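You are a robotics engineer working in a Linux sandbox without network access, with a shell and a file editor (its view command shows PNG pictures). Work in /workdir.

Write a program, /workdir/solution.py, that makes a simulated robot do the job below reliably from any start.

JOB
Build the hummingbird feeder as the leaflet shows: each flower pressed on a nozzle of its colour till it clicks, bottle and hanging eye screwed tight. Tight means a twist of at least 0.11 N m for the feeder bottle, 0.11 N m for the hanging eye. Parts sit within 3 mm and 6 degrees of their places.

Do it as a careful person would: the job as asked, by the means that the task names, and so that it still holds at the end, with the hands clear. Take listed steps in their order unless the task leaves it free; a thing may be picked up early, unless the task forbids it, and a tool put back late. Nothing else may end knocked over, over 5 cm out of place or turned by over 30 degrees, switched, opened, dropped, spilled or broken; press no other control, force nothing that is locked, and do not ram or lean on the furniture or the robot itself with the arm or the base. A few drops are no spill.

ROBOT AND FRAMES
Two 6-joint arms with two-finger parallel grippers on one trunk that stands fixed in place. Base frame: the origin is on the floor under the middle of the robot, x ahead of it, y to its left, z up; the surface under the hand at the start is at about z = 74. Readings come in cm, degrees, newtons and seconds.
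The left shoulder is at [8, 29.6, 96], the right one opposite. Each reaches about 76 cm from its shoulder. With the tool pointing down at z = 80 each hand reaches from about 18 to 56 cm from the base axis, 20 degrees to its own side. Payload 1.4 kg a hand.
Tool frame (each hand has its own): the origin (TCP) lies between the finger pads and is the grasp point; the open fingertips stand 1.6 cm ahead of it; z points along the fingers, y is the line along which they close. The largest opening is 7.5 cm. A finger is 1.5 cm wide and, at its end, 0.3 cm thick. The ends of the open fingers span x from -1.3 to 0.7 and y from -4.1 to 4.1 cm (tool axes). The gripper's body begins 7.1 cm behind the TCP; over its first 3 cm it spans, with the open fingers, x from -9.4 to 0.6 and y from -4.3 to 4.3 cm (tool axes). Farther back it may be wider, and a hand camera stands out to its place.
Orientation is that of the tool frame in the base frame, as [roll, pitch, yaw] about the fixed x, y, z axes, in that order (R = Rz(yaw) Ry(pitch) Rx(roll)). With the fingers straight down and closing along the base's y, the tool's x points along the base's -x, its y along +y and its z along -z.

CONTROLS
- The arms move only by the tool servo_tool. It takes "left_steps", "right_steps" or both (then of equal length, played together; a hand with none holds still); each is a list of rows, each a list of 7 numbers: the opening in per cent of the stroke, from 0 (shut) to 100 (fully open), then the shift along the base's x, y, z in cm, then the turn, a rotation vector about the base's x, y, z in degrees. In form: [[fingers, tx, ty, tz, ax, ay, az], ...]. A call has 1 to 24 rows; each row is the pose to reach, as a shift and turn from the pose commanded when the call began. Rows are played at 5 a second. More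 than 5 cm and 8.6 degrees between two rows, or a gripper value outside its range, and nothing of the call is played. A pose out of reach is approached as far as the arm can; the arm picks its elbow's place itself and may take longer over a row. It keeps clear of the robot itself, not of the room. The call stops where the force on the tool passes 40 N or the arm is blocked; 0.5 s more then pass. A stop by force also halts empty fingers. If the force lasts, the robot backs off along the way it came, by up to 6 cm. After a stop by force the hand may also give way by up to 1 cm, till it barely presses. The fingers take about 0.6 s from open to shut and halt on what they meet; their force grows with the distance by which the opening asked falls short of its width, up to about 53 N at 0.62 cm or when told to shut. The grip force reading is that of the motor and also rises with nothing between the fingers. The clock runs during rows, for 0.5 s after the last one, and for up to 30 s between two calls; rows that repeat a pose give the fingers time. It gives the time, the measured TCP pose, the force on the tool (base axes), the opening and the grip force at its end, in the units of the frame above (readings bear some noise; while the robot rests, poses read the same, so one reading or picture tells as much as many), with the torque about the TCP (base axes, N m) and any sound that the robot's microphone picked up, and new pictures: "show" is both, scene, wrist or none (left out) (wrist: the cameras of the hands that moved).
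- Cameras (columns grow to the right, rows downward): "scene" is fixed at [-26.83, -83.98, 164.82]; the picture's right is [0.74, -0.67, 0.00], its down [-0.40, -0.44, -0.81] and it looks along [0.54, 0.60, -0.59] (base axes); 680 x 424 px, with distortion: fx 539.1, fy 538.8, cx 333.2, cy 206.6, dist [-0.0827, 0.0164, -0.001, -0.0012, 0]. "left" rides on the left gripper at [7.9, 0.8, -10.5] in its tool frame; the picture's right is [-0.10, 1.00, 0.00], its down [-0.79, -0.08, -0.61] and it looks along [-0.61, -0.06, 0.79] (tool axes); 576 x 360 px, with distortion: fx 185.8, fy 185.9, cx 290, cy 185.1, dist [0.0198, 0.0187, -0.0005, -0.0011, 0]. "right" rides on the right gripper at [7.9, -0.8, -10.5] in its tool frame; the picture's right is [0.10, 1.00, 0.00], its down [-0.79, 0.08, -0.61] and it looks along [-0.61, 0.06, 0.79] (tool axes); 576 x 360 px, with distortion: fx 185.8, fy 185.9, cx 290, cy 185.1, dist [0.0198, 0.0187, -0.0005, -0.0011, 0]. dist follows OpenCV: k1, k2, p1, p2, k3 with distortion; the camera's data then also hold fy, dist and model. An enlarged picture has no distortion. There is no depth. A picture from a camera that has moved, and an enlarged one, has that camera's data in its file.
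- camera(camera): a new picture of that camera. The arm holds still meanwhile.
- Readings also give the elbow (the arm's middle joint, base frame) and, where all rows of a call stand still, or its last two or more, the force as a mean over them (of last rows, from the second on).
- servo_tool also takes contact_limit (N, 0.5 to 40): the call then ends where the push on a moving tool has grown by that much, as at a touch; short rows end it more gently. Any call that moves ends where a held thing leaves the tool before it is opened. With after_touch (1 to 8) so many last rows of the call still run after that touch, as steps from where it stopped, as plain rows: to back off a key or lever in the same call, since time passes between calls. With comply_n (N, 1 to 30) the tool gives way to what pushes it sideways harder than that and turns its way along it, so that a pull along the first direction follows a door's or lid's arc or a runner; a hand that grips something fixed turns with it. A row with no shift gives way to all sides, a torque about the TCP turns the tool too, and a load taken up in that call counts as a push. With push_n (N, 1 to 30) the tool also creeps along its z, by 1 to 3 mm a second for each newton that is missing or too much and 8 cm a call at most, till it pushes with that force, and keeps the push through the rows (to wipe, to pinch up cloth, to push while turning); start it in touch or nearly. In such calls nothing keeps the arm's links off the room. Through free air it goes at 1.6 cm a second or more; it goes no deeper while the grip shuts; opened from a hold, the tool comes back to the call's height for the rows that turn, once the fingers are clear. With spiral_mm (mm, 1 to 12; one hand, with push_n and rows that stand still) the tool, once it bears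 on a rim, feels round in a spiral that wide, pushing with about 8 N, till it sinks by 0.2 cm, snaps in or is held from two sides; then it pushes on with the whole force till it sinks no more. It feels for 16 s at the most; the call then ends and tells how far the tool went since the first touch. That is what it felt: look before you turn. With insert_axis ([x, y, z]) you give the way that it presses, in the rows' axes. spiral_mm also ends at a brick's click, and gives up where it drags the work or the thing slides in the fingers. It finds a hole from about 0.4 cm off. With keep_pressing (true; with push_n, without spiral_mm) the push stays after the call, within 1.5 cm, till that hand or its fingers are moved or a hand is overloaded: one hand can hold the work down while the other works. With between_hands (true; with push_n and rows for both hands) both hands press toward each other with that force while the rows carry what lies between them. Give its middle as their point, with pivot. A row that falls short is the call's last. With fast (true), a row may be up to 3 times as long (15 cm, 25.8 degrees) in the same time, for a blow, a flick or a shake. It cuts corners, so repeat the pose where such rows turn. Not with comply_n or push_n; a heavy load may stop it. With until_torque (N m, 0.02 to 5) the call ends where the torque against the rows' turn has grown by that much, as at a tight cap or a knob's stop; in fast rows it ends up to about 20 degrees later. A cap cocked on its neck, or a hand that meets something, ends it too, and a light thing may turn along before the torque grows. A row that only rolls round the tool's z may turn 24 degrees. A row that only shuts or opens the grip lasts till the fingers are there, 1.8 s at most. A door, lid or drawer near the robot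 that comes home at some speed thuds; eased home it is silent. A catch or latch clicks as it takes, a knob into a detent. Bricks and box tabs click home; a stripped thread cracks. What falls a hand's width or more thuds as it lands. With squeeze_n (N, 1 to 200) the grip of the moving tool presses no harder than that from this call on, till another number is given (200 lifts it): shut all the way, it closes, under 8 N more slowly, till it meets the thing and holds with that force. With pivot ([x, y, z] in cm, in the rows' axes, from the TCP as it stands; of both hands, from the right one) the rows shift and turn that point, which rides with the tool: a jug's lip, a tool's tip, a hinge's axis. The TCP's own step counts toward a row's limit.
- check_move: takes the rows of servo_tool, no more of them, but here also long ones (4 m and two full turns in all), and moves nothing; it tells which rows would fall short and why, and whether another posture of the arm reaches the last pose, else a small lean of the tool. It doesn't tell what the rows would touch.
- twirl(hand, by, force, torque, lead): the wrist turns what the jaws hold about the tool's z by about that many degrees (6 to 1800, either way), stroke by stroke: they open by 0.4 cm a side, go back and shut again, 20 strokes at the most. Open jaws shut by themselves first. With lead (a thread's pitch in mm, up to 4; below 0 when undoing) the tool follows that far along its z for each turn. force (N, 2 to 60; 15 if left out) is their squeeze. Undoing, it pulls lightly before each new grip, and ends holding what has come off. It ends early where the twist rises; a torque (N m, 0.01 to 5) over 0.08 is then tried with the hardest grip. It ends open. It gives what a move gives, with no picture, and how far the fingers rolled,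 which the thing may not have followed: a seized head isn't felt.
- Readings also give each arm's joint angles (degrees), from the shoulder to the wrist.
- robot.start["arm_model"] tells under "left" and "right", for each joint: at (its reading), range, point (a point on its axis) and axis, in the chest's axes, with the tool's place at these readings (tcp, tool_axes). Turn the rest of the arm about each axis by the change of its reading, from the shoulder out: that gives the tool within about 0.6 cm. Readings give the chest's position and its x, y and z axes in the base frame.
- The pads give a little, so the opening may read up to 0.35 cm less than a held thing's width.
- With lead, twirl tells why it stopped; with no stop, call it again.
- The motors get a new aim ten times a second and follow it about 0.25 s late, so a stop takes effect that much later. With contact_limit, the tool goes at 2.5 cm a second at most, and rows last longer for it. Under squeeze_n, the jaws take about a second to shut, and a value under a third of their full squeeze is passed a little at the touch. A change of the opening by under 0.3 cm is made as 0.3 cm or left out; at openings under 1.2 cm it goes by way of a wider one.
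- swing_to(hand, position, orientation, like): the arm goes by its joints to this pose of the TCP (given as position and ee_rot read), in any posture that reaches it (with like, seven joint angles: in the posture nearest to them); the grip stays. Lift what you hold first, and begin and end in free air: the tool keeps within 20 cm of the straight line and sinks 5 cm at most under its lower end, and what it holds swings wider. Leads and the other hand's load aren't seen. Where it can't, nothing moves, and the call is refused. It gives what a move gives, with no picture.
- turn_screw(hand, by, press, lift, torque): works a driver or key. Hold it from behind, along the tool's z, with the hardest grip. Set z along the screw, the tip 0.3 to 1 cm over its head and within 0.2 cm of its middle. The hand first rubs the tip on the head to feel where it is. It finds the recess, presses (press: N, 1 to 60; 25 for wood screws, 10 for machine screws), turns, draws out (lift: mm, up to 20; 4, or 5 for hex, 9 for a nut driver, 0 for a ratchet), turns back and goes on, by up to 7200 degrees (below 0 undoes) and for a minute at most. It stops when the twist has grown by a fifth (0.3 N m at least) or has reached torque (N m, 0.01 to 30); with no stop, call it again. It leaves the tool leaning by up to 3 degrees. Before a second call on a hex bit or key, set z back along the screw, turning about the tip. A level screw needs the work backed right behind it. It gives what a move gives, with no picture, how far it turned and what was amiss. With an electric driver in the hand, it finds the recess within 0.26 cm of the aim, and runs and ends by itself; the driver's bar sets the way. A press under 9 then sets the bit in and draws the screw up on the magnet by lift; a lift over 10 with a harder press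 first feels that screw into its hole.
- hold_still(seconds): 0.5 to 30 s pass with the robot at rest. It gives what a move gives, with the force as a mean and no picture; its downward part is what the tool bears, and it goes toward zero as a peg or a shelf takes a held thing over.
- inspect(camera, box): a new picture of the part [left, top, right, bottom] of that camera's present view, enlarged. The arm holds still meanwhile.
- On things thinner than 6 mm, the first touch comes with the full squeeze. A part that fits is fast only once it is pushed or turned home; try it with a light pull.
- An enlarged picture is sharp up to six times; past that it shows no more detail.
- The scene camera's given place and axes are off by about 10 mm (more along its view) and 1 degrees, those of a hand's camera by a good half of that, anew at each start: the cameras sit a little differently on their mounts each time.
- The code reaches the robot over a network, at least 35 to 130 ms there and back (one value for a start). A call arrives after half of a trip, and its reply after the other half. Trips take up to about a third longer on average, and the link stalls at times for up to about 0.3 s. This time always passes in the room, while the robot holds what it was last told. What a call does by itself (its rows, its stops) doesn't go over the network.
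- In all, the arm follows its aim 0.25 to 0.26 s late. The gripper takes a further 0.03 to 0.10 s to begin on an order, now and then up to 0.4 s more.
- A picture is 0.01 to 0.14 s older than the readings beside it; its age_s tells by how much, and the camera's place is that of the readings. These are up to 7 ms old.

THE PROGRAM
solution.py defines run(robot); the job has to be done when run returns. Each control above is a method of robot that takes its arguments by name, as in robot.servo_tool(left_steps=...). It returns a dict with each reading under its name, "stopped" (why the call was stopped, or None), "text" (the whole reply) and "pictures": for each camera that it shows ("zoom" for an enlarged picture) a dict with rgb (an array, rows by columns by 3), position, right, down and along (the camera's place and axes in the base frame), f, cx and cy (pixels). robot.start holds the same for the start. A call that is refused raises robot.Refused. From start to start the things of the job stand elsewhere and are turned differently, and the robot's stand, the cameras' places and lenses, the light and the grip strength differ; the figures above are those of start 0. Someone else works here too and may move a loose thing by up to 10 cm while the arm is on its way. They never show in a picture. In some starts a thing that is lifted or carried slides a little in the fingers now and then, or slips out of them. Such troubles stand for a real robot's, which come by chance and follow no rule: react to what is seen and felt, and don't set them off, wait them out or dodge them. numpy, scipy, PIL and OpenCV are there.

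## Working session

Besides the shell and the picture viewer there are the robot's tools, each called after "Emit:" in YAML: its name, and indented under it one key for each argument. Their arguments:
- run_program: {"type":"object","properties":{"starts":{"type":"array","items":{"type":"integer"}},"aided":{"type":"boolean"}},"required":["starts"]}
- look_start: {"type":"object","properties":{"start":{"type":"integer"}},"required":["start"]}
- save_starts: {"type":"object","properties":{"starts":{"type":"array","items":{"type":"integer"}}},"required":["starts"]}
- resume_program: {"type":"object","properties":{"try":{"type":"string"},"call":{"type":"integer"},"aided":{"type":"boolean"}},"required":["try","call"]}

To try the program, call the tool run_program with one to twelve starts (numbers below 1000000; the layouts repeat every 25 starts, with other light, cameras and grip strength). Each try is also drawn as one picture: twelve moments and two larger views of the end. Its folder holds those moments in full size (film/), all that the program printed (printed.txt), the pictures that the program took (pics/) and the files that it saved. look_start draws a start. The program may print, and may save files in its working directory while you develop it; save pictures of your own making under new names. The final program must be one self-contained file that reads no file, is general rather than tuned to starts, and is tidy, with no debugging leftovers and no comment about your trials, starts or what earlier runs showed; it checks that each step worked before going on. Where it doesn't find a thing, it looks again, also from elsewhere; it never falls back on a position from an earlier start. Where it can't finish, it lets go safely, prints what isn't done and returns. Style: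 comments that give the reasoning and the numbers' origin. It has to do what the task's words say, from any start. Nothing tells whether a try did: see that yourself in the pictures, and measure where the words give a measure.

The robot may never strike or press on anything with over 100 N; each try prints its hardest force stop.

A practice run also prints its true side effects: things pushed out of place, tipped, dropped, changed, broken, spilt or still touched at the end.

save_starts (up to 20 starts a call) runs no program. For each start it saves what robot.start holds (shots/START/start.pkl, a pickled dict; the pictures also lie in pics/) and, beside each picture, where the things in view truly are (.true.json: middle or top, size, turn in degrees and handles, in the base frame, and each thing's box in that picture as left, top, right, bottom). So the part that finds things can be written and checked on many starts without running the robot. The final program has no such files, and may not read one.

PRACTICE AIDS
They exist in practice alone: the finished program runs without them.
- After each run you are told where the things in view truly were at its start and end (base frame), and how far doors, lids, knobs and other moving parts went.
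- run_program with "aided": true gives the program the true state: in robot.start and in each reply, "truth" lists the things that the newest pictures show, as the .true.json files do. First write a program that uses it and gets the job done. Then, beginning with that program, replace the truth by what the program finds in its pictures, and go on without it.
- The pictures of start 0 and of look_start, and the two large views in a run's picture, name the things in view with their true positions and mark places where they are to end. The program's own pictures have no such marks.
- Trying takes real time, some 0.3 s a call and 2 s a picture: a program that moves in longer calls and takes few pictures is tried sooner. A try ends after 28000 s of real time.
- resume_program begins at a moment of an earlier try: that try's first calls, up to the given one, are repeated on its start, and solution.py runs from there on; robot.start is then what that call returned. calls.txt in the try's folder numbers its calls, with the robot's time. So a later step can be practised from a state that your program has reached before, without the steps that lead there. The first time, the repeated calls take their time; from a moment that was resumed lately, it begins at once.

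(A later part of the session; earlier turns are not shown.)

```bash
cd /workdir; for r in 05 06; do n=0; s=0; for d in runs/${r}?_*; do n=$((n+1)); grep -q "has left the" $d/printed.txt 2>/dev/null && s=$((s+1)); done; echo "$r: $n runs, $s with a thing leaving the hand"; done; cat dev/harness.py | head -90; cat dev/f1.py
```

```text
05: 63 runs, 1 with a thing leaving the hand
06: 80 runs, 5 with a thing leaving the hand


# ================= development harness (never part of the final program) =================
import pickle, time, os, traceback, sys
np.set_printoptions(precision=2, suppress=True, linewidth=200)
PARTS={'basin':BASIN,'cover':COVER,'hood':HOOD,'bottle':BOTTLE,'cup':CUP,'eye':EYE,'dish':DISH}
def true_part(t):
    n=t['name'].split()[-1]
    if n=='flower': return WHITE_FLOWER if 'white' in t['name'] else YELLOW_FLOWER
    return PARTS.get(n)
def true_pose(t):
    n=t['name'].split()[-1]
    R=rz(t['yaw']-(90 if n=='eye' else 18 if n=='flower' else 0))@ry(t['tilt'])
    return pose(np.array(t['centre'])-R@[0,0,t['size'][2]/2],R)
class Tap:
    def __init__(s,robot,n=0): s.r,s.start,s.n,s.truth,s.clock,s.last=robot,robot.start,n,robot.start.get('truth'),0,robot.start
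    def __getattr__(s,name):
        if name.startswith('__') or name=='r': raise AttributeError(name)
        if name=='Refused': return s.r.Refused
        f=getattr(s.r,name)
        def call(**kw):
            t=time.time(); r=f(**kw); s.n+=1; assert s.n<1700,'too many calls'; STAT[name]=STAT.get(name,np.zeros(2))+[1,time.time()-t]
            if r.get('truth'): s.truth=r['truth']
            s.clock=r.get('clock',s.clock); s.last=r if 'left_force' in r or 'right_force' in r else s.last
            extra={k:v for k,v in r.items() if not k.startswith(('left_','right_','chest','clock','pictures','text','truth','stopped','taken')) and 'stops so far' not in k and 'stops so far' not in str(v) and 'times; it' not in k and 'joints allow' not in k}
            if name in('twirl','hold_still'):
                h=kw.get('hand','right'); print(f'   [{s.n}]',{k:v for k,v in kw.items() if 'steps' not in k},'z',r[h+'_position'][2],'F',r[h+'_force'],'T',r[h+'_torque'],'gap',r[h+'_finger_gap'],r[h+'_finger_force'])
            if r.get('stopped') or extra: print(f'   [{s.n}] {name}',r.get('stopped'),extra)
            return r
        return call
    def __getstate__(s): return dict(n=s.n)
STAT={}; LAGS=[]; SHOTS=[]; VERBOSE=[True]; TRACE=[True]
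def overlay(view,fits,label):
    k=2 if view.focal[0]<300 else 1
    im=cv2.resize(view.raw[...,::-1],None,fx=k,fy=k,interpolation=cv2.INTER_CUBIC)
    for U,ok in fits:
        for u,o in zip(U,ok): cv2.circle(im,(int(((u[0]+.5)*k-.5)*16),int(((u[1]+.5)*k-.5)*16)),14,(0,255,0) if o else (255,0,255),-1,cv2.LINE_AA,4)
    cv2.putText(im,label,(4,16),0,.55,(0,255,255),1); return im
def install(tap):
    os.makedirs('ov',exist_ok=True)
    v0=View.__init__; f0=Fit.__init__
    def vinit(s,picture,camera):
        v0(s,picture,camera); s.raw=picture['rgb']; s.picture=picture; s.n=tap.n; s.marks=[]
    def finit(s,view,solids,about,expected,doubt,others,seen=None):
        t=time.time(); f0(s,view,solids,about,expected,doubt,others,seen); STAT['fit']=STAT.get('fit',np.zeros(2))+[1,time.time()-t]
        name=next((p.name for p in (*PARTS.values(),YELLOW_FLOWER,WHITE_FLOWER) if p.solids is solids),'fingers')
        if s.count and seen is None and view.camera.name and sys._getframe(1).f_code.co_name=='match': SHOTS.append(dict(n=view.n,cam=view.camera.name,C=view.T.copy(),name=name,expected=expected,doubt=doubt,T=s.T,quality=s.quality,count=s.count,about=about,others=[(next((p.name for p in (*PARTS.values(),YELLOW_FLOWER,WHITE_FLOWER) if p.solids is b),None) or [(type(k).__name__,k.colour,getattr(k,'corners',None),getattr(k,'profile',None),getattr(k,'T',None)) for k in b],T) for b,T in others]))
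        quiet=sys._getframe(1).f_code.co_name=='fit_near'
        if s.count and not quiet:
            o=s.outline()
            if len(o):
                U=view.pixels(apply(s.T,o.local)); E,w=o.edges(U,2.); view.marks.append((U,(length(E-U)<s.tolerance*1.3)&(w>.3)))
                cv2.imwrite(f'ov/{view.n:04d}.jpg',overlay(view,view.marks,f'{view.n} {view.camera.name}'))
        if VERBOSE[0] and not quiet: print(f'      fit[{view.n}] {view.camera.name} {name} n{s.count} q{s.quality:.2f} s{s.surprise:.1f} d{s.change} sd{np.sqrt(np.diag(doubt))[:3]} -> {np.sqrt(np.diag(s.covariance))[:3] if s.count else 0}')
    s0=Arm.send
    def send(s,poses,ways=0,**o):
        s0(s,poses,ways,**o); r=tap.last; LAGS.append((tap.n,s.side,s.q,s.command,s.aim,ways,s.slack.copy(),sys._getframe(1).f_locals.get('push','x'),sys._getframe(2).f_code.co_name))
        if TRACE[0]:
            h=s.side; d=change_between(poses[-1],forward(h,s.q))
            print(f'   [{tap.n}] {h[0]} n{len(poses)} at{s.place} off{d[:3]} F{r[h+"_force"]} T{r[h+"_torque"]} g{s.gap}',o or '',r.get('heard') or '')
    Arm.send=send
    r0=Bench.route
    def route(s,arm,T,w):
        t=time.time(); way=r0(s,arm,T,w); STAT['route']=STAT.get('route',np.zeros(2))+[1,time.time()-t]
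        if way is None or len(way)>1: print('   route',w,round(time.time()-t,1),way and (len(way),[forward(arm.side,q)[:3,3].astype(int).tolist() for q in way[::5]]))
        return way
    Bench.route=route
    View.__init__=vinit; Fit.__init__=finit
def seed(job,tap,noise=.7):
    """start from the truth, blurred"""
    rng=np.random.default_rng(0); free=[t for t in job.things if not t.known]
    for t in tap.truth:
        part=true_part(t)
        if part is None:
            continue
        if any(k.part is part and k.known and length(k.middle-t['centre'])<3.5 for k in job.things): continue
        th=next((k for k in free if k.part is part),None)
        if th: free.remove(th); th.put(None,shifted(true_pose(t),np.r_[rng.normal(size=2)*noise,0]),on_table(1.,6) if part is not EYE else [1,1,.05,2,2,6])
def compare(job,tap):
    for t in tap.truth:
        part=true_part(t); c=[k for k in job.things if k.part is part and k.known]
        if c:
            k=min(c,key=lambda k:length(k.middle-t['centre'])); print('   ',k.name,'true',t['centre'],t['yaw'],t['tilt'],'err',k.middle-apply(true_pose(t),k.about),'axis',round(angle_between(k.pose()[:3,2],true_pose(t)[:3,2]),1))
def show_truth(tap,*names):
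    print('   truth:','; '.join(f"{t['name']} {t['centre']} y{t['yaw']} t{t['tilt']}" for t in tap.truth or [] if any(n in t['name'] for n in names)))
def snap(job,tap,label,camera=None,points=None):
    v=job.picture(camera or job.scene,points); cv2.imwrite(f'ov/{v.n:04d}.jpg',overlay(v,[],f'{v.n} {label}')); return v
def freeze(job):
    for v in job.lenses.values(): v.rgb=v.tints=v.raw=None
    for a in job.arms: a.reply={k:v for k,v in a.reply.items() if k!='pictures'}
def experiment(robot): whole(robot)
```

```bash
cd /workdir; sed -n 90,200p dev/harness.py; cat dev/mk; for d in runs/0[3-6]?_*; do if [ -f $d/log.txt ] && grep -q "passed its limit" $d/log.txt; then echo "$(basename $d): $(grep -c 'has left the' $d/log.txt) slips; $(grep -o 'servo_tool stopped in row [0-9]* ([a-z]* hand): the force on the tool passed its limit at [0-9]* N' $d/log.txt | sed -E 's/servo_tool stopped in //; s/the force on the tool passed its limit//' | tr '\n' ';')"; fi; done
```

```text
    for a in job.arms: a.reply={k:v for k,v in a.reply.items() if k!='pictures'}
def state_of(job):
    def ref(o): return None if o is None else ('arm',o.side) if isinstance(o,Arm) else ('thing',job.things.index(o))
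    def plain(o): return {k:v for k,v in vars(o).items() if k in('q','opening','slack','bias','way','command','aim','gap','T','own','rests')}
    return dict(x=job.beliefs.x,P=job.beliefs.P,scene=job.scene.T,extra={k:v for k,v in vars(job).items() if isinstance(v,(int,float,bool,str,np.ndarray))},
        arms=[(plain(a),a.camera.T,ref(a.held)) for a in job.arms],things=[(plain(t),ref(t.parent),{k:v for k,v in vars(t).items() if isinstance(v,(int,float,bool))}) for t in job.things])
def restore(job,S):
    def deref(r): return None if r is None else getattr(job,r[1]) if r[0]=='arm' else job.things[r[1]]
    job.beliefs.x,job.beliefs.P,job.scene.T=S['x'],S['P'],S['scene']
    if len(S['things'])==12: job.dish.own=job.beliefs.add(np.zeros(6))
    pass; vars(job).update(S['extra'])
    for a,(d,T,h) in zip(job.arms,S['arms']): vars(a).update(d); a.aim=d.get('aim',a.q); a.camera.T=T; a.held=deref(h)
    for t,(d,p,e) in zip(job.things,S['things']): vars(t).update(d); vars(t).update(e); t.parent=deref(p); t.T=np.eye(4) if t.T is None else t.T
def checkpoint(job,tap,name):
    S=state_of(job); S['n']=tap.n; S['pictures']=job.first_pictures
    pickle.dump(S,open(f'cp_{name}.pkl','wb')); print(f'CHECKPOINT {name} call {tap.n} clock {tap.clock}')
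def begin(robot,cls,resume=None):
    tap=Tap(robot); install(tap)
    if resume:
        S=pickle.load(open(resume,'rb')); tap.start=dict(robot.start); tap.start['pictures']=S['pictures']; tap.n=S['n']
        for side in SIDE:
            for k,v in (('_torque',[0,0,0]),('_ee_rot',[180,0,180]),('_position',[30,20*SIDE[side],96]),('_finger_gap',7.5)): tap.start.setdefault(side+k,v)
    job=cls(tap); job.first_pictures=tap.start['pictures']
    if resume: restore(job,S)
    return job,tap
def run(robot):
    import sys
    t=time.time(); out=sys.stdout; sys.stdout=open('log.txt','w',buffering=1); err=''
    try: experiment(robot)
    except Exception: err=traceback.format_exc()[-900:]; print(err)
    print('stat',{k:v.round().tolist() for k,v in STAT.items()},'real',round(time.time()-t))
    pickle.dump([k for k in SHOTS if k['count']],open('shots.pkl','wb'))
    pickle.dump(LAGS,open('lags.pkl','wb'))
    sys.stdout=out; print(err or ''.join(open('log.txt').readlines()[-2:]))
#!/bin/bash
cd /workdir; cat src/*.py dev/harness.py dev/h2.py dev/$1 > solution.py; python3 -m pyflakes solution.py 2>/dev/null | grep -v "redefinition" ; python3 -c "import ast;ast.parse(open('solution.py').read())"
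031_start80: 0 slips; row 4 (right hand):  at 40 N;
038_start126: 0 slips; row 11 (right hand):  at 40 N;
038_start135: 0 slips; row 8 (right hand):  at 40 N;
044_start307: 0 slips; row 1 (left hand):  at 40 N;
044_start325: 0 slips; row 1 (left hand):  at 40 N;
045_start307: 0 slips; row 1 (left hand):  at 40 N;
055_start12: 0 slips; row 6 (right hand):  at 40 N;row 8 (right hand):  at 40 N;
056_start12: 0 slips; row 2 (right hand):  at 40 N;
061_start512: 0 slips; row 2 (right hand):  at 40 N;
063_start539: 0 slips; row 11 (right hand):  at 40 N;
066_start550: 0 slips; row 3 (right hand):  at 40 N;
```

```bash
cd /workdir; for d in 061_start512 063_start539 066_start550 038_start126 038_start135; do echo "== $d"; grep -v "fit\[" runs/$d/log.txt | grep -B9 -A4 -m1 "passed its limit" | cut -c1-170; done
```

```text
== 061_start512
   [60] r n17 at[56.47 -4.06 85.58] off[-0.26  0.34  0.33] F[-11.2, -5.2, -1.6] T[0.06, -0.06, -0.07] g4.57  
SER 3 56 [64. 32. 54.] [q0.9 r1.5 z-0.0 p0.2 read-0.0] [q0.9 r1.5 z-0.0 p0.2 read-0.1] [q0.9 r1.5 z-0.0 p0.2 read-0.1] [q0.8 r1.5 z-0.0 p0.2 read-0.1]
   [65] r n13 at[53.37 -5.19 89.9 ] off[ 0.24 -0.31 -0.49] F[8.9, 4.5, 1.4] T[-0.03, 0.1, 0.05] g4.57  
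SER 3 71 [42. 66. 35.] [q0.8 r-0.9 z-1.1 p1.5 read-0.3] [q0.8 r-0.7 z-0.9 p1.3 read-0.6] [q0.8 r-0.6 z-0.9 p1.3 read-0.9] [q0.8 r-0.5 z-0.7 p0.9 read-0.5]
   [70] r n18 at[53.53 -5.68 88.78] off[0.05 0.42 0.69] F[-4.8, -1.4, -0.6] T[-0.01, -0.04, -0.04] g4.57  
SER 2 54 [57. 39. 59.] [q0.8 r0.9 z-0.0 p0.3 read0.0] [q0.8 r0.9 z-0.0 p0.3 read0.0] [q0.8 r0.9 z-0.0 p0.3 read0.0] [q0.8 r0.9 z-0.0 p0.3 read0.0]
   [75] r n10 at[55.89 -4.59 83.9 ] off[-1.   -0.2  -1.24] F[-28.8, -15.1, -6.7] T[0.05, -0.05, -0.01] g4.57  
SER the right hand was held back by 2.0 cm
SER 2 56 [67. 30. 56.] [q0.8 r3.1 z1.5 p-2.4 read0.6] [q0.8 r3.1 z1.5 p-2.4 read1.3] [q0.8 r3.1 z1.5 p-2.4 read2.4] [q0.8 r3.1 z1.5 p-2.4 read2.4]
   [80] servo_tool stopped in row 2 (right hand): the force on the tool passed its limit at 40 N (the readings are from after the stop); the commanded pose is now the mea
SER the right hand was stopped: stopped in row 2 (right hand): the force on the tool passed its limit at 40 N (the readings are from after the stop); the commanded pose i
SER 2 60 [70. 30. 58.] [q0.8 r0.9 z-1.0 p2.5 read0.4] [q0.9 r0.7 z-1.2 p2.7 read0.7] [q0.8 r0.4 z-1.5 p3.2 read-0.4] [q0.8 r0.3 z-1.7 p3.5 read-1.1]
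   [85] r n6 at[57.31 -3.95 87.07] off[0.22 0.04 0.5 ] F[-3.0, -2.2, -2.8] T[0.05, 0.0, 0.0] g4.57  
SER 2 56 [64. 30. 54.] [q0.8 r1.9 z0.2 p0.2 read-0.1] [q0.9 r1.9 z0.2 p0.2 read-0.1] [q0.8 r1.9 z0.2 p0.1 read-0.1] [q0.8 r1.9 z0.2 p0.2 read-0.1]
== 063_start539
   [638] r n8 at[ 31.34  -9.16 100.18] off[ 0.31 -0.37  0.57] F[0.4, -0.7, 1.1] T[-0.07, 0.0, 0.08] g4.37  
   [639] r n8 at[ 31.28  -9.04 100.18] off[ 0.27 -0.26  0.56] F[0.0, 0.3, 0.9] T[-0.09, -0.02, 0.08] g4.37  
   [640] r n8 at[31.17 -8.94 97.33] off[ 0.2  -0.13  0.51] F[-2.1, -2.2, -0.4] T[0.0, -0.04, 0.0] g4.37  
   [641] r n3 at[31.15 -8.94 97.11] off[ 0.18 -0.13  0.3 ] F[-0.9, -0.1, -0.8] T[0.0, -0.1, 0.03] g0.74 {'squeeze_n': 40} 
  [641] close_on right hanging eye slant-0 tilt0 at[31 -9 97] gap 0.74
  [641] shove right False way[-0.66  0.97  0.  ]
   [642] r n5 at[31.   -8.87 96.9 ] off[ 1.11 -0.89  3.41] F[1.3, 0.4, 17.8] T[-0.09, 0.0, 0.09] g0.74  
   [643] r n10 at[31.42 -8.67 96.93] off[-0.22 -0.78  4.07] F[-2.4, -2.0, 18.6] T[-0.03, 0.02, 0.38] g0.74  
   [644] r n12 at[31.47 -9.1  96.97] off[-0.74 -0.41  3.42] F[2.7, 1.0, 17.9] T[0.04, 0.11, 0.27] g0.74  
   [645] servo_tool stopped in row 11 (right hand): the force on the tool passed its limit at 40 N (the readings are from after the stop); the commanded pose is now the m
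   [646] r n2 at[31.16 -9.1  97.04] off[ 0.02 -0.    0.03] F[-1.0, -0.9, -0.7] T[0.07, 0.0, -0.02] g0.74  
   [647] r n3 at[31.15 -9.15 97.04] off[ 0.01 -0.05  0.03] F[-2.2, -1.0, -1.8] T[0.01, 0.02, -0.08] g1.94  
hanging eye: the right hand was stopped: stopped in row 11 (right hand): the force on the tool passed its limit at 40 N (the readings are from after the stop); the comman
  [647] recover 
== 066_start550
   [365] r n5 at[ 47.51 -37.23  87.46] off[-0.27  0.16 -0.85] F[0.2, 0.9, -3.4] T[-0.08, -0.04, -0.03] g5.5  
   route [4.5 2.  2.  0. ] 0.1 (17, [[49, -35, 88], [46, -23, 91], [40, -13, 92], [33, -7, 92]])
   [367] r n18 at[30.1  -8.28 91.47] off[ 0.1  -0.31  0.03] F[4.6, 3.6, -0.3] T[0.01, 0.01, -0.01] g5.5  
  [367] carry right  q[42 22 91 62  0  1] tilt0 slid[ 0.02  0.01  0.12 -0.22 -0.08  0.  ]
   [371] r n6 at[30.29 -8.01 90.43] off[ 0.43 -0.1   0.77] F[0.7, -0.6, 1.2] T[-0.05, 0.0, 0.07] g5.5  
   [372] r n8 at[30.25 -8.05 90.34] off[ 0.41 -0.13  0.73] F[0.7, -1.6, 1.4] T[-0.02, 0.0, 0.03] g5.5  
   [376] r n8 at[30.18 -8.06 90.22] off[ 0.43 -0.15  0.63] F[0.7, -0.6, 1.5] T[-0.03, -0.05, 0.01] g5.5  
  [379] align right    off[ 0.06 -0.04  0.64] err[ 0.15  0.14 -0.14] tilt0
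   [380] r n7 at[30.07 -8.01 89.59] off[ 0.32 -0.11  0.64] F[0.8, -0.4, 1.2] T[-0.06, 0.01, 0.06] g5.5  
   [381] servo_tool stopped in row 3 (right hand): the force on the tool passed its limit at 40 N (the readings are from after the stop); the commanded pose is now the me
   [382] r n2 at[29.99 -8.1  89.49] off[-0.01 -0.01 -0.01] F[-0.2, -0.4, 0.3] T[-0.02, -0.01, 0.0] g5.5  
   [383] r n3 at[30.   -8.1  89.49] off[ 0.   -0.   -0.01] F[0.7, 0.3, 0.6] T[-0.03, 0.0, 0.03] g6.7  
   [384] r n5 at[29.9  -8.11 92.41] off[-0.15 -0.11 -0.93] F[-0.5, 0.2, -1.9] T[0.02, -0.02, 0.0] g6.7  
bottle: the right hand was stopped: stopped in row 3 (right hand): the force on the tool passed its limit at 40 N (the readings are from after the stop); the commanded po
== 038_start126
   [642] r n11 at[30.1  -7.41 97.39] off[ 0.17 -0.11 -0.22] F[4.3, 2.8, 1.6] T[-0.04, 0.07, -0.06] g4.76 {'fast': True} 
   [644] r n8 at[30.2  -7.57 97.92] off[ 0.33 -0.17 -0.18] F[1.9, 0.8, 1.3] T[-0.01, -0.01, -0.01] g4.76  
   [645] r n5 at[30.03 -7.5  97.53] off[ 0.13 -0.17 -0.27] F[2.6, 1.7, 1.3] T[-0.06, 0.0, 0.02] g4.76  
   [646] r n3 at[30.   -7.5  97.55] off[ 0.1  -0.17 -0.25] F[1.5, 1.1, 0.1] T[-0.02, 0.06, -0.02] g0.76 {'squeeze_n': 40} 
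  [646] close_on right hanging eye slant-0 tilt1 at[30 -8 98] gap 0.76
   [647] r n4 at[29.96 -7.43 97.41] off[ 0.76 -0.27  1.62] F[4.9, 4.5, 11.1] T[-0.16, 0.25, -0.02] g0.76  
   [648] r n8 at[29.91 -7.43 97.44] off[-0.13 -0.23  2.09] F[-3.4, -2.1, 6.9] T[0.04, -0.1, 0.12] g0.76  
   [649] r n9 at[29.82 -7.4  97.38] off[-0.55  0.07  1.47] F[2.6, 3.9, 10.6] T[-0.28, 0.2, 0.05] g0.76  
   [650] r n13 at[29.94 -7.27 97.35] off[-0.32  0.72  1.51] F[2.3, 3.9, 8.8] T[-0.03, -0.16, 0.13] g0.76  
   [651] servo_tool stopped in row 11 (right hand): the force on the tool passed its limit at 40 N (the readings are from after the stop); the commanded pose is now the m
   [652] servo_tool None {'stops so far': '1, the hardest at 40 N'}
   [652] r n2 at[29.58 -7.68 97.34] off[ 0.03 -0.03 -0.  ] F[-0.6, -1.5, 0.7] T[0.02, 0.02, -0.01] g0.76  
   [653] servo_tool None {'stops so far': '1, the hardest at 40 N'}
   [653] r n3 at[29.58 -7.7  97.36] off[ 0.03 -0.05  0.02] F[-4.0, -1.8, -2.4] T[-0.03, 0.06, -0.02] g1.96  
== 038_start135
   [613] r n11 at[30.58 -7.37 97.13] off[ 0.21  0.06 -0.29] F[2.6, 4.0, 2.4] T[-0.03, 0.05, -0.05] g4.75 {'fast': True} 
   [615] r n8 at[30.09 -7.83 97.75] off[ 0.08 -0.2  -0.3 ] F[3.3, 3.2, 1.8] T[-0.09, -0.01, 0.0] g4.75  
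   [616] r n6 at[30.22 -7.78 97.71] off[ 0.2  -0.21 -0.35] F[4.3, 2.7, 1.7] T[-0.05, 0.0, 0.01] g4.75  
   [617] r n5 at[30.19 -7.75 97.66] off[ 0.01 -0.03 -0.17] F[3.4, 1.4, 1.9] T[-0.03, 0.03, 0.01] g4.75  
   [618] r n3 at[30.17 -7.75 97.71] off[-0.01 -0.03 -0.12] F[1.7, 1.0, 1.4] T[0.07, 0.06, 0.03] g0.76 {'squeeze_n': 40} 
  [618] close_on right hanging eye slant-0 tilt0 at[30 -8 98] gap 0.76
   [619] r n5 at[30.06 -7.68 97.56] off[ 1.33 -0.64  2.86] F[0.5, -1.3, 12.9] T[0.04, 0.12, 0.01] g0.76  
   [620] r n12 at[30.18 -7.58 97.51] off[ 0.07 -0.66  3.64] F[-2.3, -2.6, 16.7] T[0.0, 0.04, 0.3] g0.76  
   [621] r n13 at[30.08 -7.56 97.54] off[-0.54  0.01  2.97] F[1.3, 3.2, 17.5] T[-0.1, -0.06, 0.29] g0.76  
   [622] servo_tool stopped in row 8 (right hand): the force on the tool passed its limit at 40 N (the readings are from after the stop); the commanded pose is now the me
   [623] servo_tool None {'stops so far': '1, the hardest at 40 N'}
   [623] r n2 at[29.89 -7.71 97.68] off[ 0.03 -0.01  0.01] F[-0.2, -1.2, 0.6] T[-0.05, 0.04, 0.04] g0.78  
   [624] servo_tool None {'stops so far': '1, the hardest at 40 N'}
   [624] r n3 at[29.9  -7.73 97.68] off[ 0.04 -0.03  0.01] F[-1.8, -0.6, -0.2] T[-0.02, 0.03, -0.01] g1.97  
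```

```bash
cd /workdir; sed -n 1,215p src/20_shapes.py | grep -n -i -E "BOTTLE|EYE|BASIN|COVER|FLOWER" | cut -c1-200; grep -n -A14 "^GRIPS" src/*.py | cut -c1-170
```

```text
14:    def __init__(self, colour, profile, T=np.eye(4)):
108:def cylinder(colour, r, z0, z1, T=np.eye(4)):
133:def flower_part(name, colour):
142:    """Where nozzle k stands on the cover; even ones are yellow, odd ones white."""
149:BASIN = Part('basin', RED,
154:COVER = Part('cover', RED,
158:YELLOW_FLOWER, WHITE_FLOWER = flower_part('yellow flower', YELLOW), flower_part('white flower', WHITE)
159:BOTTLE = Part('bottle', PINK,
171:EYE = Part('hanging eye', WHITE,
src/70_handling.py:12:GRIPS = {BASIN: [(4.4, 3.18, 1.3, 3.8)], COVER: [(1.3, 4.5, .65, 3.2)], HOOD: [(2.85, 2.7, .65, 3.2)],
src/70_handling.py-13-         CUP: [(1.3, 4.4, .8, 3.2), (.95, 4.4, .9, 4.2), (.6, 4.4, .8, 3.2)],
src/70_handling.py-14-         YELLOW_FLOWER: FLOWER_GRIPS, WHITE_FLOWER: FLOWER_GRIPS,
src/70_handling.py-15-         BOTTLE: [(9.9, 5.6, 1.2, 3.6), (8.5, 5.6, .9, 4.9)], EYE: [(2.66, .82, .9, 2.8), (.55, 2.45, .6, 3.2)]}
src/70_handling.py-16-# With the cover on, only the end of the basin's post stands free.
src/70_handling.py-17-POST_END = (5.1, 3.18, .45, 3.2)
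src/70_handling.py-18-# Squeeze in N: firm, as the parts are rigid and are pressed or twisted in the same grip.
src/70_handling.py-19-SQUEEZE = 40
src/70_handling.py-20-# How high the gripped place stands above the table on a part that lies.
src/70_handling.py-21-LYING_TOPS = {BOTTLE: 5.62, CUP: 4.46, YELLOW_FLOWER: 3.0, WHITE_FLOWER: 3.0}
src/70_handling.py-22-# How far a held thing may shift and turn in the fingers on one way.
src/70_handling.py-23-SLIDE = np.array([.15, .05, .15, 1.5, 2.5, 1.5])
src/70_handling.py-24-# Tilts and rolls for a thing that is too far off for a grasp. The arm reaches furthest with the hand
src/70_handling.py-25-# almost level, and then the hand has to lie on its side to keep the camera off the table.
src/70_handling.py-26-LEVEL_HAND, STEEP_HAND = ((67, 64, 60), (90, -90)), ((20, 30, 40, 50), (0, 90, -90))
```

```bash
cd /workdir; sed -n 125,180p src/20_shapes.py | cut -c1-170
```

```text
        self.name, self.colour, self.solids, self.bulk, self.period = name, colour, solids, np.array(bulk), period
        self.radius, self.height = self.bulk[:, 0].max(), self.bulk[:, 2].max()
        r, z0, z1 = self.bulk.T
        self.middle = UP * np.average((z0 + z1) / 2, weights=r * (z1 - z0))
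        self.skin = np.vstack([circle(r, z, int(6 + 3 * r)) for r, z0, z1 in bulk
                               for z in np.linspace(z0, z1, int(2 + (z1 - z0) / 2))])


def flower_part(name, colour):
    arc = np.radians(np.linspace(-86, 86, 9))
    petal = np.array([(0, 0, 1.46)] + [(.915 + .74 * np.cos(t), .74 * np.sin(t), z) for t in arc for z in (1.58, 2.03)])
    solids = [cylinder(colour, .9, 0, 1.46), cylinder(ORANGE, .355, 1.46, 1.85)]
    solids += [Block(colour, petal @ rz(72 * k).T) for k in range(5)]
    return Part(name, colour, solids, [(.9, 0, 1.46), (1.65, 1.46, 2.03)], 72)


def nozzle_place(k):
    """Where nozzle k stands on the cover; even ones are yellow, odd ones white."""
    return rz(60 * k) @ [4.795, 0, 0] + UP * .4


# The sizes of the kit's parts, measured in enlarged pictures.
PERCH = [(8.42 + .2 * np.cos(t), 1.25 + .2 * np.sin(t)) for t in np.linspace(0, 2 * np.pi, 9)]
NOZZLE = [(1.13, 0), (.39, 0), (.39, .67), (.25, .86), (0, .86)]
BASIN = Part('basin', RED,
             [Lathe(RED, [(6.33, 2.62), (5.93, 2.62), (4.5, .38), (1.6, .38), (1.6, 5.42), (0, 5.42)]),
              Lathe(RED, PERCH),
              Lathe(GROUND, [(4.8, 0), (6.32, 2.61)])],  # from outside the bowl looks as grey as the table
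             [(8.65, 0, 1.45), (6.35, 0, 2.6), (1.6, 0, 5.42)])
COVER = Part('cover', RED,
             [Lathe(RED, [(1.77, 0), (6.45, 0), (6.45, .28), (2.23, .28), (2.23, 1.72), (1.77, 1.72), (1.77, 0)]),
              *[Lathe((YELLOW, WHITE)[k % 2], NOZZLE, pose(nozzle_place(k))) for k in range(6)]],
             [(6.45, 0, .4), (2.25, 0, 1.75)], 120)
YELLOW_FLOWER, WHITE_FLOWER = flower_part('yellow flower', YELLOW), flower_part('white flower', WHITE)
BOTTLE = Part('bottle', PINK,
              [cylinder(WHITE, 2.21, 0, 1.42), cylinder(WHITE, .41, 12, 16.6),
               Lathe(PINK, [(1.8, 1.42), (2.81, 3.2), (2.81, 10.4), (1.2, 12), (0, 12)])],
              [(2.25, 0, 2.3), (2.8, 2.3, 11), (2, 11, 12), (.4, 12, 16.6)])
HOOD = Part('hood', RED, [Lathe(RED, [(0, 1.8), (6.2, 0), (6.2, .2), (1.36, 2.1), (1.36, 3.33), (0, 3.33)])],
            [(6.2, 0, .7), (4.8, 0, 1.4), (3, 0, 2), (1.35, 0, 3.36)])
CUP = Part('ant cup', GREEN,
           [Lathe(GREEN, [(0, 0), (2.23, 0), (2.23, 1.88), (1.9, 1.88)]), Lathe(GREEN, [(.78, 1.9), (.44, 1.9)]),
            Lathe(DARK_GREEN, [(1.9, 1.88), (1.9, .3), (.78, .3), (.78, 1.9)]),
            Lathe(DARK_GREEN, [(.44, 1.9), (.44, 0)])],
           [(2.23, 0, 1.95)])
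RING = [(.69, -.385), (1.38, -.385), (1.38, .385), (.69, .385), (.69, -.385)]
EYE = Part('hanging eye', WHITE,
           [Lathe(WHITE, [(.39, 0), (1.185, 0), (1.185, 1.03), (.92, 1.46), (0, 1.46)]),
            Lathe(DARK, [(0, 0), (.39, 0)]), Lathe(WHITE, RING, pose([0, 0, 2.635], ry(90)))],
           [(1.3, 0, 3.99)], 180)
# Not part of the kit: a dish with a white ball in it, to be left alone and not taken for a white part.
BALL = [(1.67 * np.sin(t), 2.3 - 1.67 * np.cos(t)) for t in np.linspace(0, np.pi, 9)]
DISH = Part('dish', BROWN,
            [Lathe(BROWN, [(1.8, 0), (3, 1.2), (3.55, 2.8), (3.3, 2.8), (2.7, 1.3), (0, .5)]), Lathe(WHITE, BALL)],
            [(3.7, 0, 4)])
```

```bash
cd /workdir; grep -v "fit\[" runs/066_start558/log.txt | awk '/close_on right bottle/{c++} c>=2' | grep -E "^ +\[[0-9]+\] (r n|close_on)" | head -75 | cut -c1-130
```

```text
  [346] close_on right bottle slant-10 tilt10 at[ 42 -31  84] gap 5.51
   [347] r n6 at[ 42.62 -31.38  87.74] off[-0.07  0.13 -0.87] F[0.3, 0.7, -2.5] T[0.07, -0.04, 0.06] g5.51  
   [349] r n14 at[30.53 -7.71 91.48] off[ 0.52 -0.21 -0.16] F[5.5, 3.7, 0.2] T[-0.02, -0.01, 0.02] g5.51  
   [353] r n7 at[30.06 -7.84 90.16] off[ 0.31 -0.14  0.47] F[-1.2, -1.2, 0.0] T[-0.04, -0.01, 0.03] g5.51  
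   [354] r n8 at[30.3  -7.77 90.49] off[ 0.5  -0.1   0.76] F[1.0, -0.8, 1.5] T[-0.03, 0.03, 0.08] g5.51  
   [355] r n8 at[30.17 -7.83 90.26] off[ 0.4  -0.14  0.58] F[-1.2, -1.5, 0.4] T[0.0, -0.05, 0.02] g5.51  
   [359] r n8 at[30.15 -7.84 90.2 ] off[ 0.39 -0.15  0.51] F[1.6, -0.1, 0.4] T[-0.05, 0.01, 0.01] g5.51  
   [360] r n8 at[30.29 -7.82 90.36] off[ 0.53 -0.15  0.66] F[-0.2, -2.8, 1.1] T[-0.03, 0.02, 0.08] g5.51  
   [361] r n8 at[30.22 -7.8  90.3 ] off[ 0.47 -0.13  0.62] F[0.5, 0.0, 1.4] T[-0.03, 0.02, 0.03] g5.51  
   [365] r n7 at[30.1  -7.74 89.79] off[ 0.36 -0.04  0.75] F[-0.3, -0.4, 1.0] T[-0.03, 0.01, 0.03] g5.51  
   [366] r n7 at[30.12 -7.77 89.49] off[ 0.15 -0.24  1.03] F[-1.0, -2.0, 2.4] T[-0.1, -0.04, 0.05] g5.51  
   [367] r n12 at[30.36 -7.56 90.45] off[ 0.27 -0.15 -0.89] F[-1.2, -1.9, -3.2] T[0.0, -0.03, -0.01] g5.51  
   [370] r n11 at[30.58 -7.38 89.51] off[0.45 0.04 0.75] F[-1.1, -0.5, 1.4] T[-0.03, -0.09, 0.05] g5.51  
   [371] r n2 at[30.59 -7.39 89.54] off[ 0.27 -0.18 -0.24] F[3.6, 2.9, -0.1] T[-0.09, 0.01, -0.02] g5.51  
   [372] r n3 at[30.57 -7.38 89.54] off[ 0.26 -0.17 -0.24] F[3.4, 2.4, -0.6] T[-0.03, -0.03, -0.03] g6.7  
   [373] r n5 at[30.75 -7.15 92.9 ] off[ 0.06 -0.26 -0.49] F[-1.2, -1.4, -3.0] T[0.03, -0.04, -0.01] g6.7  
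   [378] r n17 at[30.79 -7.18 93.31] off[ 0.12 -0.09 -0.08] F[2.8, 2.4, -0.3] T[0.0, 0.03, -0.06] g7.42  
   [380] r n7 at[30.86 -7.18 93.04] off[ 0.29 -0.18  0.62] F[-0.4, -1.1, 1.2] T[-0.05, 0.0, 0.02] g7.42  
   [381] r n8 at[30.84 -7.04 89.58] off[ 0.31 -0.03  0.72] F[0.6, 0.3, 1.9] T[-0.07, 0.01, 0.05] g7.42  
   [382] r n3 at[30.81 -7.02 89.45] off[0.28 0.   0.59] F[-0.6, -2.3, 1.5] T[0.09, -0.07, 0.05] g5.44 {'squeeze_n': 40} 
  [382] close_on right bottle slant0 tilt0 at[31 -7 90] gap 5.44
   [383] r n4 at[30.73 -6.99 89.36] off[1.75 0.68 2.64] F[0.2, -0.1, 11.1] T[0.34, -0.13, 0.03] g5.44  
   [384] r n8 at[30.67 -6.97 89.29] off[0.68 0.21 2.15] F[-4.9, -2.9, 7.6] T[0.06, -0.35, 0.02] g5.44  
   [385] r n8 at[30.66 -6.93 89.27] off[0.03 0.09 2.11] F[-3.6, -1.3, 10.3] T[0.05, -0.49, 0.08] g5.44  
   [386] r n12 at[30.76 -6.88 89.17] off[-0.27  0.38  1.45] F[3.6, 2.9, 9.1] T[-0.29, 0.09, 0.07] g5.44  
   [387] r n13 at[30.86 -7.01 89.15] off[0.   0.84 1.47] F[7.0, 4.6, 8.9] T[-0.16, 0.28, 0.09] g5.44  
   [388] r n12 at[30.72 -7.04 89.11] off[0.73 1.15 1.52] F[5.2, 2.4, 7.1] T[-0.04, 0.25, 0.02] g5.44  
   [389] r n3 at[30.78 -7.12 89.09] off[0.93 1.15 1.52] F[4.1, 1.8, 7.7] T[-0.3, 0.09, 0.08] g5.44  
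   [390] r n2 at[30.8  -7.05 89.13] off[0.26 0.12 0.7 ] F[-1.0, -2.3, 3.1] T[-0.02, 0.15, 0.0] g5.44  
   [391] r n3 at[30.81 -7.04 89.13] off[0.28 0.12 0.7 ] F[-1.1, -1.7, 2.1] T[-0.04, 0.06, -0.02] g6.62  
   [392] r n3 at[31.   -6.87 89.24] off[0.47 0.29 0.81] F[-0.7, -0.7, 2.3] T[0.04, 0.0, -0.01] g7.49  
   [393] r n14 at[30.69 -7.21 89.36] off[ 0.08 -0.01 -0.15] F[3.5, 3.5, 0.1] T[0.0, 0.06, -0.04] g7.49 {'fast': True} 
   [395] r n8 at[31.14 -7.44 89.4 ] off[ 0.39 -0.12  0.48] F[1.2, -0.7, 1.3] T[0.0, -0.01, 0.04] g7.49  
   [396] r n8 at[31.06 -7.41 89.61] off[ 0.33 -0.14  0.65] F[-0.8, -0.8, 2.0] T[-0.07, -0.03, 0.07] g7.49  
   [397] r n5 at[31.   -7.39 89.23] off[ 0.28 -0.11  0.59] F[-0.1, 0.0, 1.7] T[-0.06, 0.03, 0.03] g7.49  
   [398] r n3 at[31.4  -7.06 89.58] off[0.69 0.21 0.94] F[0.6, -0.4, 3.6] T[-0.08, -0.08, 0.0] g5.54 {'squeeze_n': 40} 
  [398] close_on right bottle slant-0 tilt0 at[31 -7 89] gap 5.54
   [399] r n3 at[31.4  -6.91 89.54] off[1.33 0.78 2.38] F[-4.0, -0.7, 8.9] T[-0.02, -0.34, -0.04] g5.51  
   [400] r n8 at[30.92 -7.15 89.4 ] off[0.34 0.1  2.15] F[-7.0, -3.0, 9.2] T[-0.12, -0.25, 0.11] g5.51  
   [401] r n8 at[31.05 -7.01 89.31] off[0.02 0.1  2.03] F[-3.0, -0.7, 8.6] T[-0.25, -0.01, 0.08] g5.51  
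   [402] r n13 at[31.12 -7.01 89.21] off[-0.13  0.28  1.35] F[1.2, 1.6, 7.1] T[-0.17, 0.15, 0.06] g5.51  
   [403] r n13 at[31.16 -6.88 89.13] off[0.13 0.85 1.33] F[3.0, 1.2, 8.1] T[-0.06, 0.17, 0.09] g5.51  
   [404] r n12 at[31.09 -7.   89.07] off[0.86 0.94 1.4 ] F[2.1, -1.4, 5.9] T[0.09, 0.15, 0.1] g5.51  
   [405] r n2 at[31.19 -6.98 89.1 ] off[0.11 0.33 0.69] F[-0.6, -1.0, 3.4] T[-0.05, 0.16, -0.05] g5.51  
   [406] r n3 at[31.08 -7.08 88.95] off[0.   0.24 0.54] F[0.4, 0.4, 1.0] T[0.03, 0.07, 0.05] g6.7  
   [407] r n3 at[31.05 -7.11 88.81] off[-0.03  0.21  0.41] F[-1.2, -0.7, 1.8] T[0.02, 0.06, -0.06] g7.49  
   [408] r n13 at[30.96 -7.14 88.97] off[ 0.25 -0.   -0.12] F[3.8, 3.9, 1.1] T[-0.06, 0.05, -0.05] g7.49 {'fast': True} 
   [410] r n8 at[31.3  -7.82 89.29] off[ 0.31 -0.25  0.51] F[1.1, -0.8, 1.0] T[-0.01, 0.0, -0.04] g7.49  
   [411] r n8 at[31.27 -7.61 89.3 ] off[ 0.29 -0.12  0.51] F[0.5, -0.6, 1.1] T[-0.03, -0.01, 0.0] g7.49  
   [412] r n5 at[31.27 -7.6  89.09] off[ 0.27 -0.11  0.59] F[0.0, -0.6, 0.9] T[-0.04, -0.04, 0.03] g7.49  
   [413] r n3 at[31.31 -7.55 89.04] off[ 0.31 -0.06  0.53] F[0.3, -1.5, 2.5] T[-0.03, 0.03, 0.01] g5.51 {'squeeze_n': 40} 
  [413] close_on right bottle slant0 tilt1 at[31 -8 89] gap 5.51
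   [414] r n4 at[31.3  -7.47 88.92] off[1.37 0.77 2.23] F[-1.6, 0.8, 8.6] T[-0.2, -0.16, -0.03] g5.51  
   [415] r n8 at[31.38 -7.41 88.9 ] off[0.88 0.32 2.11] F[1.0, 0.9, 9.0] T[-0.36, 0.06, 0.08] g5.51  
   [416] r n7 at[31.44 -7.58 88.89] off[0.4  0.03 2.09] F[-0.2, 0.5, 8.2] T[-0.27, 0.17, 0.09] g5.51  
   [417] r n11 at[31.45 -7.72 88.84] off[0.11 0.13 1.47] F[0.0, 1.0, 6.4] T[-0.17, 0.16, 0.12] g5.51  
   [418] r n13 at[31.41 -7.73 88.79] off[0.32 0.64 1.47] F[4.5, 2.0, 7.9] T[-0.17, 0.26, 0.09] g5.51  
   [419] r n12 at[31.23 -7.7  88.73] off[1.   0.93 1.53] F[5.2, 0.4, 7.8] T[-0.09, 0.29, 0.06] g5.51  
   [420] r n2 at[31.26 -7.66 88.85] off[ 0.11 -0.03 -0.15] F[5.1, 2.5, -0.8] T[-0.02, 0.12, -0.05] g5.51  
   [421] r n3 at[31.25 -7.66 88.84] off[ 0.1  -0.03 -0.16] F[3.1, 1.7, 0.7] T[0.05, 0.03, -0.02] g6.7  
   [422] r n3 at[31.25 -7.67 88.84] off[ 0.1  -0.04 -0.16] F[3.3, 0.8, 0.3] T[0.03, 0.06, -0.02] g7.49  
   [423] r n13 at[31.22 -7.16 89.02] off[ 0.08 -0.07 -0.14] F[3.2, 3.7, 0.3] T[-0.01, 0.04, -0.07] g7.49 {'fast': True} 
   [425] r n8 at[31.62 -7.8  88.96] off[ 0.33 -0.12  0.52] F[1.4, -0.9, 1.3] T[-0.06, -0.03, 0.05] g7.49  
   [426] r n5 at[31.54 -7.75 88.78] off[ 0.28 -0.11  0.61] F[0.5, -0.5, 2.7] T[0.0, 0.0, -0.02] g7.49  
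   [427] r n3 at[31.7  -7.68 88.79] off[ 0.43 -0.04  0.62] F[3.1, 1.9, 4.4] T[-0.04, 0.08, 0.0] g5.44 {'squeeze_n': 40} 
  [427] close_on right bottle slant-0 tilt0 at[32 -8 89] gap 5.44
   [428] r n4 at[31.6  -7.68 88.66] off[1.32 0.66 2.27] F[-3.9, -1.5, 8.8] T[-0.06, -0.36, -0.05] g5.44  
   [429] r n8 at[31.56 -7.65 88.61] off[0.75 0.22 2.14] F[-4.3, -2.9, 9.7] T[0.01, -0.25, 0.08] g5.44  
   [430] r n8 at[31.55 -7.69 88.6 ] off[0.24 0.05 2.11] F[-2.6, -2.6, 8.4] T[-0.07, 0.0, 0.09] g5.44  
   [431] r n13 at[31.5  -7.73 88.57] off[-0.09  0.19  1.49] F[4.4, 3.8, 8.9] T[-0.31, 0.18, 0.09] g5.44  
   [432] r n13 at[31.46 -7.69 88.49] off[0.11 0.71 1.46] F[1.4, 0.6, 7.4] T[-0.17, 0.2, 0.1] g5.44  
   [433] r n12 at[31.45 -7.54 88.45] off[0.92 1.08 1.54] F[4.5, 1.5, 8.0] T[-0.28, 0.21, 0.07] g5.44  
   [434] r n2 at[31.44 -7.48 88.5 ] off[0.25 0.11 0.71] F[0.7, -0.8, 5.0] T[-0.12, 0.16, 0.0] g5.44  
   [435] r n3 at[31.48 -7.43 88.47] off[0.3  0.16 0.68] F[1.6, -1.2, 4.2] T[0.02, 0.05, -0.03] g6.62  
   [436] r n3 at[31.58 -7.36 88.49] off[0.39 0.23 0.7 ] F[1.5, 0.0, 2.5] T[-0.03, 0.08, 0.0] g7.49  
```

```bash
cd /workdir; cat runs/068_start716/printed.txt | cut -c1-160 | head -8; sed -n 266,282p runs/068_start716/calls.txt
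cat > dev/j1.py <<'EOF'
import numpy as np
from scipy.spatial.transform import Rotation
def say(r,h,label=''):
    print(label,'t',r.get('clock'),'at',r.get(h+'_position'),r.get(h+'_ee_rot'),'F',r.get(h+'_force'),'T',r.get(h+'_torque'),'gap',r.get(h+'_finger_gap'),r.get(h+'_finger_force'),'heard',r.get('heard'),'stop',r.get('stopped'))
def truth(r,*names):
    print('   truth:','; '.join(f"{t['name']} {t['centre']} y{t['yaw']} t{t['tilt']}" for t in r.get('truth') or [] if any(n in t['name'] for n in names)))
def run(robot):
    s=robot.start; print(s['text'][:600])
    if s['clock']<600:
        h='left'
        r=robot.servo_tool(left_steps=[[0,0,0,z,0,0,0] for z in (-.3,-.6,-.9,-1.1,-1.2,-1.27,-1.3,-1.3)],show='both'); say(r,h,'down'); truth(r,'flower','cover','basin')
        r=robot.servo_tool(left_steps=[[0,0,0,z,0,0,0] for z in (-.2,-.4,-.6,-.6)],show='both'); say(r,h,'more'); truth(r,'flower','cover','basin')
EOF
cp dev/j1.py solution.py
```

```text
cover: the cover has left the left hand
yellow flower 1: the yellow flower is not where it was
white flower 2: the white flower has left the left hand
white flower 2: the feeder is not where it was
white flower 2: the basin is out of reach
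white flower 2: the basin is out of reach
white flower 2: the basin is out of reach
white flower 2: the basin is out of reach
266 445.5 s inspect
267 450.6 s servo_tool
268 450.7 s inspect
269 451.0 s camera
270 451.1 s inspect
271 454.3 s servo_tool
272 456.5 s servo_tool
273 458.8 s servo_tool
274 458.8 s inspect
275 459.2 s camera
276 459.3 s inspect
277 463.5 s servo_tool
278 464.9 s servo_tool
279 466.3 s servo_tool
280 467.7 s servo_tool
281 467.8 s camera
282 471.6 s inspect
```

Emit:
resume_program:
  try: "068_start716"
  call: 276
  aided: true

```text
start 716: the program ran to its end; ended at 463 s after 2 calls; force stops 0; side effects: feeder flower is still touched; picture: runs/069_start716/film.png
truly, at the start (base frame, cm): feeder basin middle [50.5, -11.0, 76.7], turned -90.0 degrees; feeder cover middle [53.1, 9.4, 74.9], turned 5.0 degrees; rain hood middle [63.1, -37.2, 75.7], turned 92.0 degrees; ant cup middle [29.8, -18.7, 75.0], turned -81.0 degrees; yellow feeder flower middle [67.5, 7.4, 75.0], turned -166.0 degrees; white feeder flower middle [64.1, -7.8, 75.0], turned 123.0 degrees; yellow feeder flower middle [41.9, 6.5, 75.0], turned -75.0 degrees; white feeder flower middle [55.3, 33.2, 75.0], turned 92.0 degrees; yellow feeder flower middle [70.5, 15.4, 75.0], turned -106.0 degrees; white feeder flower middle [44.6, 21.0, 75.0], turned 84.0 degrees; feeder bottle middle [51.3, -26.2, 76.8], turned -38.0 degrees; hanging eye middle [39.2, -26.3, 74.9], turned -104.0 degrees
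truly, at the end (base frame, cm): feeder basin middle [30.6, -6.3, 76.7], turned -151.0 degrees; feeder cover middle [30.6, -6.4, 77.5], turned -79.0 degrees; rain hood middle [63.1, -37.2, 75.7], turned 92.0 degrees; ant cup middle [29.8, -18.7, 75.0], turned -81.0 degrees; yellow feeder flower middle [34.3, -3.1, 78.0], turned -137.0 degrees; white feeder flower middle [64.1, -7.8, 75.0], turned 123.0 degrees; yellow feeder flower middle [25.9, -4.8, 78.0], turned -93.0 degrees; white feeder flower middle [29.6, -1.6, 78.2], turned 50.0 degrees; yellow feeder flower middle [31.6, -11.2, 78.1], turned -165.0 degrees; white feeder flower middle [26.9, -9.6, 78.0], turned 8.0 degrees; feeder bottle middle [51.3, -26.2, 76.8], turned -38.0 degrees; hanging eye middle [39.2, -26.3, 74.9], turned -104.0 degrees
4.46 times; it has an f, cx and cy of its own
down t 461.5 at [28.92, -1.86, 80.27] [-179.6, 11.5, 121.8] F [0.5, 1.4, 1.6] T [0.01, 0.06, -0.02] gap 2.96 36.2 heard None stop None
   truth: feeder basin [30.6, -6.3, 76.7] y-151.0 t0; feeder cover [30.6, -6.4, 77.5] y-79.0 t0; yellow feeder flower [34.3, -3.1, 78.0] y-137.0 t0; white feeder flower [64.1, -7.8, 75.0] y123.0 t0; yellow feeder flower [25.9, -4.8, 78.0] y-93.0 t0; white feeder flower [29.6, -1.6, 78.2] y50.0 t0; yellow feeder flower [31.6, -11.2, 78.1] y-165.0 t0; white feeder flower [26.9, -9.6, 78.0] y8.0 t0
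more t 462.9 at [28.94, -1.88, 80.24] [-179.6, 11.6, 121.8] F [-0.4, 1.2, 4.4] T [0.02, 0.08, -0.03] gap 2.96 36.5 heard None stop None
   truth: feeder basin [30.6, -6.3, 76.7] y-151.0 t0; feeder cover [30.6, -6.4, 77.5] y-79.0 t0; yellow feeder flower [34.3, -3.1, 78.0] y-137.0 t0; white feeder flower [64.1, -7.8, 75.0] y123.0 t0; yellow feeder flower [25.9, -4.8, 78.0] y-93.0 t0; white feeder flower [29.6, -1.6, 78.2] y50.0 t0; yellow feeder flower [31.6, -11.2, 78.1] y-165.0 t0; white feeder flower [26.9, -9.6, 78.0] y8.0 t0
```

```bash
cd /workdir; cat > solution.py <<'EOF'
def say(r,h,label=''):
    print(label,'t',r.get('clock'),'at',r.get(h+'_position'),r.get(h+'_ee_rot'),'F',r.get(h+'_force'),'T',r.get(h+'_torque'),'gap',r.get(h+'_finger_gap'),r.get(h+'_finger_force'),'heard',r.get('heard'),'stop',r.get('stopped'))
def truth(r,*names):
    print('   truth:','; '.join(f"{t['name']} {t['centre']} y{t['yaw']} t{t['tilt']}" for t in r.get('truth') or [] if any(n in t['name'] for n in names)))
def run(robot):
    s=robot.start; print(s['text'][:900])
EOF
cat runs/068_start716/pics/275_left.json | head -c 600; ls runs/068_start716/pics | grep -E "^27[0-9]|^28[0-3]"
```

```text
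275_zoom.json
275_zoom.png
277_zoom.json
277_zoom.png
278_left.json
278_left.png
279_zoom.json
279_zoom.png
283_zoom.json
283_zoom.pngcat: runs/068_start716/pics/275_left.json: No such file or directory
```

Emit:
resume_program:
  try: "068_start716"
  call: 277
  aided: true

```text
start 716: the program ran to its end; ended at 464 s after 0 calls; force stops 0; side effects: feeder cover on the floor; feeder flower on the floor; feeder flower on the floor; feeder flower on the floor; feeder flower on the floor; picture: runs/070_start716/film.png
truly, at the start (base frame, cm): feeder basin middle [50.5, -11.0, 76.7], turned -90.0 degrees; feeder cover middle [53.1, 9.4, 74.9], turned 5.0 degrees; rain hood middle [63.1, -37.2, 75.7], turned 92.0 degrees; ant cup middle [29.8, -18.7, 75.0], turned -81.0 degrees; yellow feeder flower middle [67.5, 7.4, 75.0], turned -166.0 degrees; white feeder flower middle [64.1, -7.8, 75.0], turned 123.0 degrees; yellow feeder flower middle [41.9, 6.5, 75.0], turned -75.0 degrees; white feeder flower middle [55.3, 33.2, 75.0], turned 92.0 degrees; yellow feeder flower middle [70.5, 15.4, 75.0], turned -106.0 degrees; white feeder flower middle [44.6, 21.0, 75.0], turned 84.0 degrees; feeder bottle middle [51.3, -26.2, 76.8], turned -38.0 degrees; hanging eye middle [39.2, -26.3, 74.9], turned -104.0 degrees
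truly, at the end (base frame, cm): feeder basin middle [63.8, -72.4, 76.7], turned 63.0 degrees; feeder cover middle [48.2, -82.3, 2.8], turned -58.0 degrees; rain hood middle [67.9, -38.2, 75.7], turned 106.0 degrees; ant cup middle [29.8, -18.7, 75.0], turned -81.0 degrees; yellow feeder flower middle [43.5, -82.7, 1.5], turned 2.0 degrees; white feeder flower middle [67.2, -3.9, 75.0], turned 106.0 degrees; yellow feeder flower middle [50.6, -78.1, 2.0], turned -42.0 degrees; white feeder flower middle [20.6, 19.8, 75.2], turned 54.0 degrees; yellow feeder flower middle [50.9, -86.5, 3.3], turned 29.0 degrees; white feeder flower middle [53.2, -82.2, 3.0], turned -144.0 degrees; feeder bottle middle [65.4, -7.8, 76.8], turned 52.0 degrees; hanging eye middle [39.2, -26.3, 74.9], turned -104.0 degrees
clock: 463.5
left_position: [28.83, -1.65, 80.35]
left_ee_rot: [-179.6, 11.3, 122.3]
left_force: [0.6, -0.2, -1.5]
left_torque: [-0.01, -0.02, 0.01]
left_finger_gap: 0.0
left_finger_force: 5.6
left_joint angles: [54.1, 34.6, 0.0, 100.0, 34.2, 88.9, -3.6]
left_elbow: [15.99, 16.21, 117.7]
right_position: [1.61, -54.29, 100.56]
right_ee_rot: [-179.3, 2.7, 81.2]
right_force: [0.2, 0.5, -1.1]
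right_torque: [-0.02, -0.03, -0.01]
right_finger_gap: 5.64
right_finger_force: 0.1
right_joint angles: [-99.6, 1.8, 0.0, 96.6, 78.9, 90.6, -0.9]
right_elbow: [5.5, -32.81, 122.41]
left joints allow a turn about the tool's z of: [120.0, -120.0]
chest position: [-0.0, -0.0, 95.98]
chest axes: [[1.0, 0.0, 0.0], [0.0, 1.0, 0.0], [0.0, 0.0, 1.0]]
heard: thud, thud
stopped in row 8 (left hand): the held thing left the tool; the commanded pose is now the measured one
```

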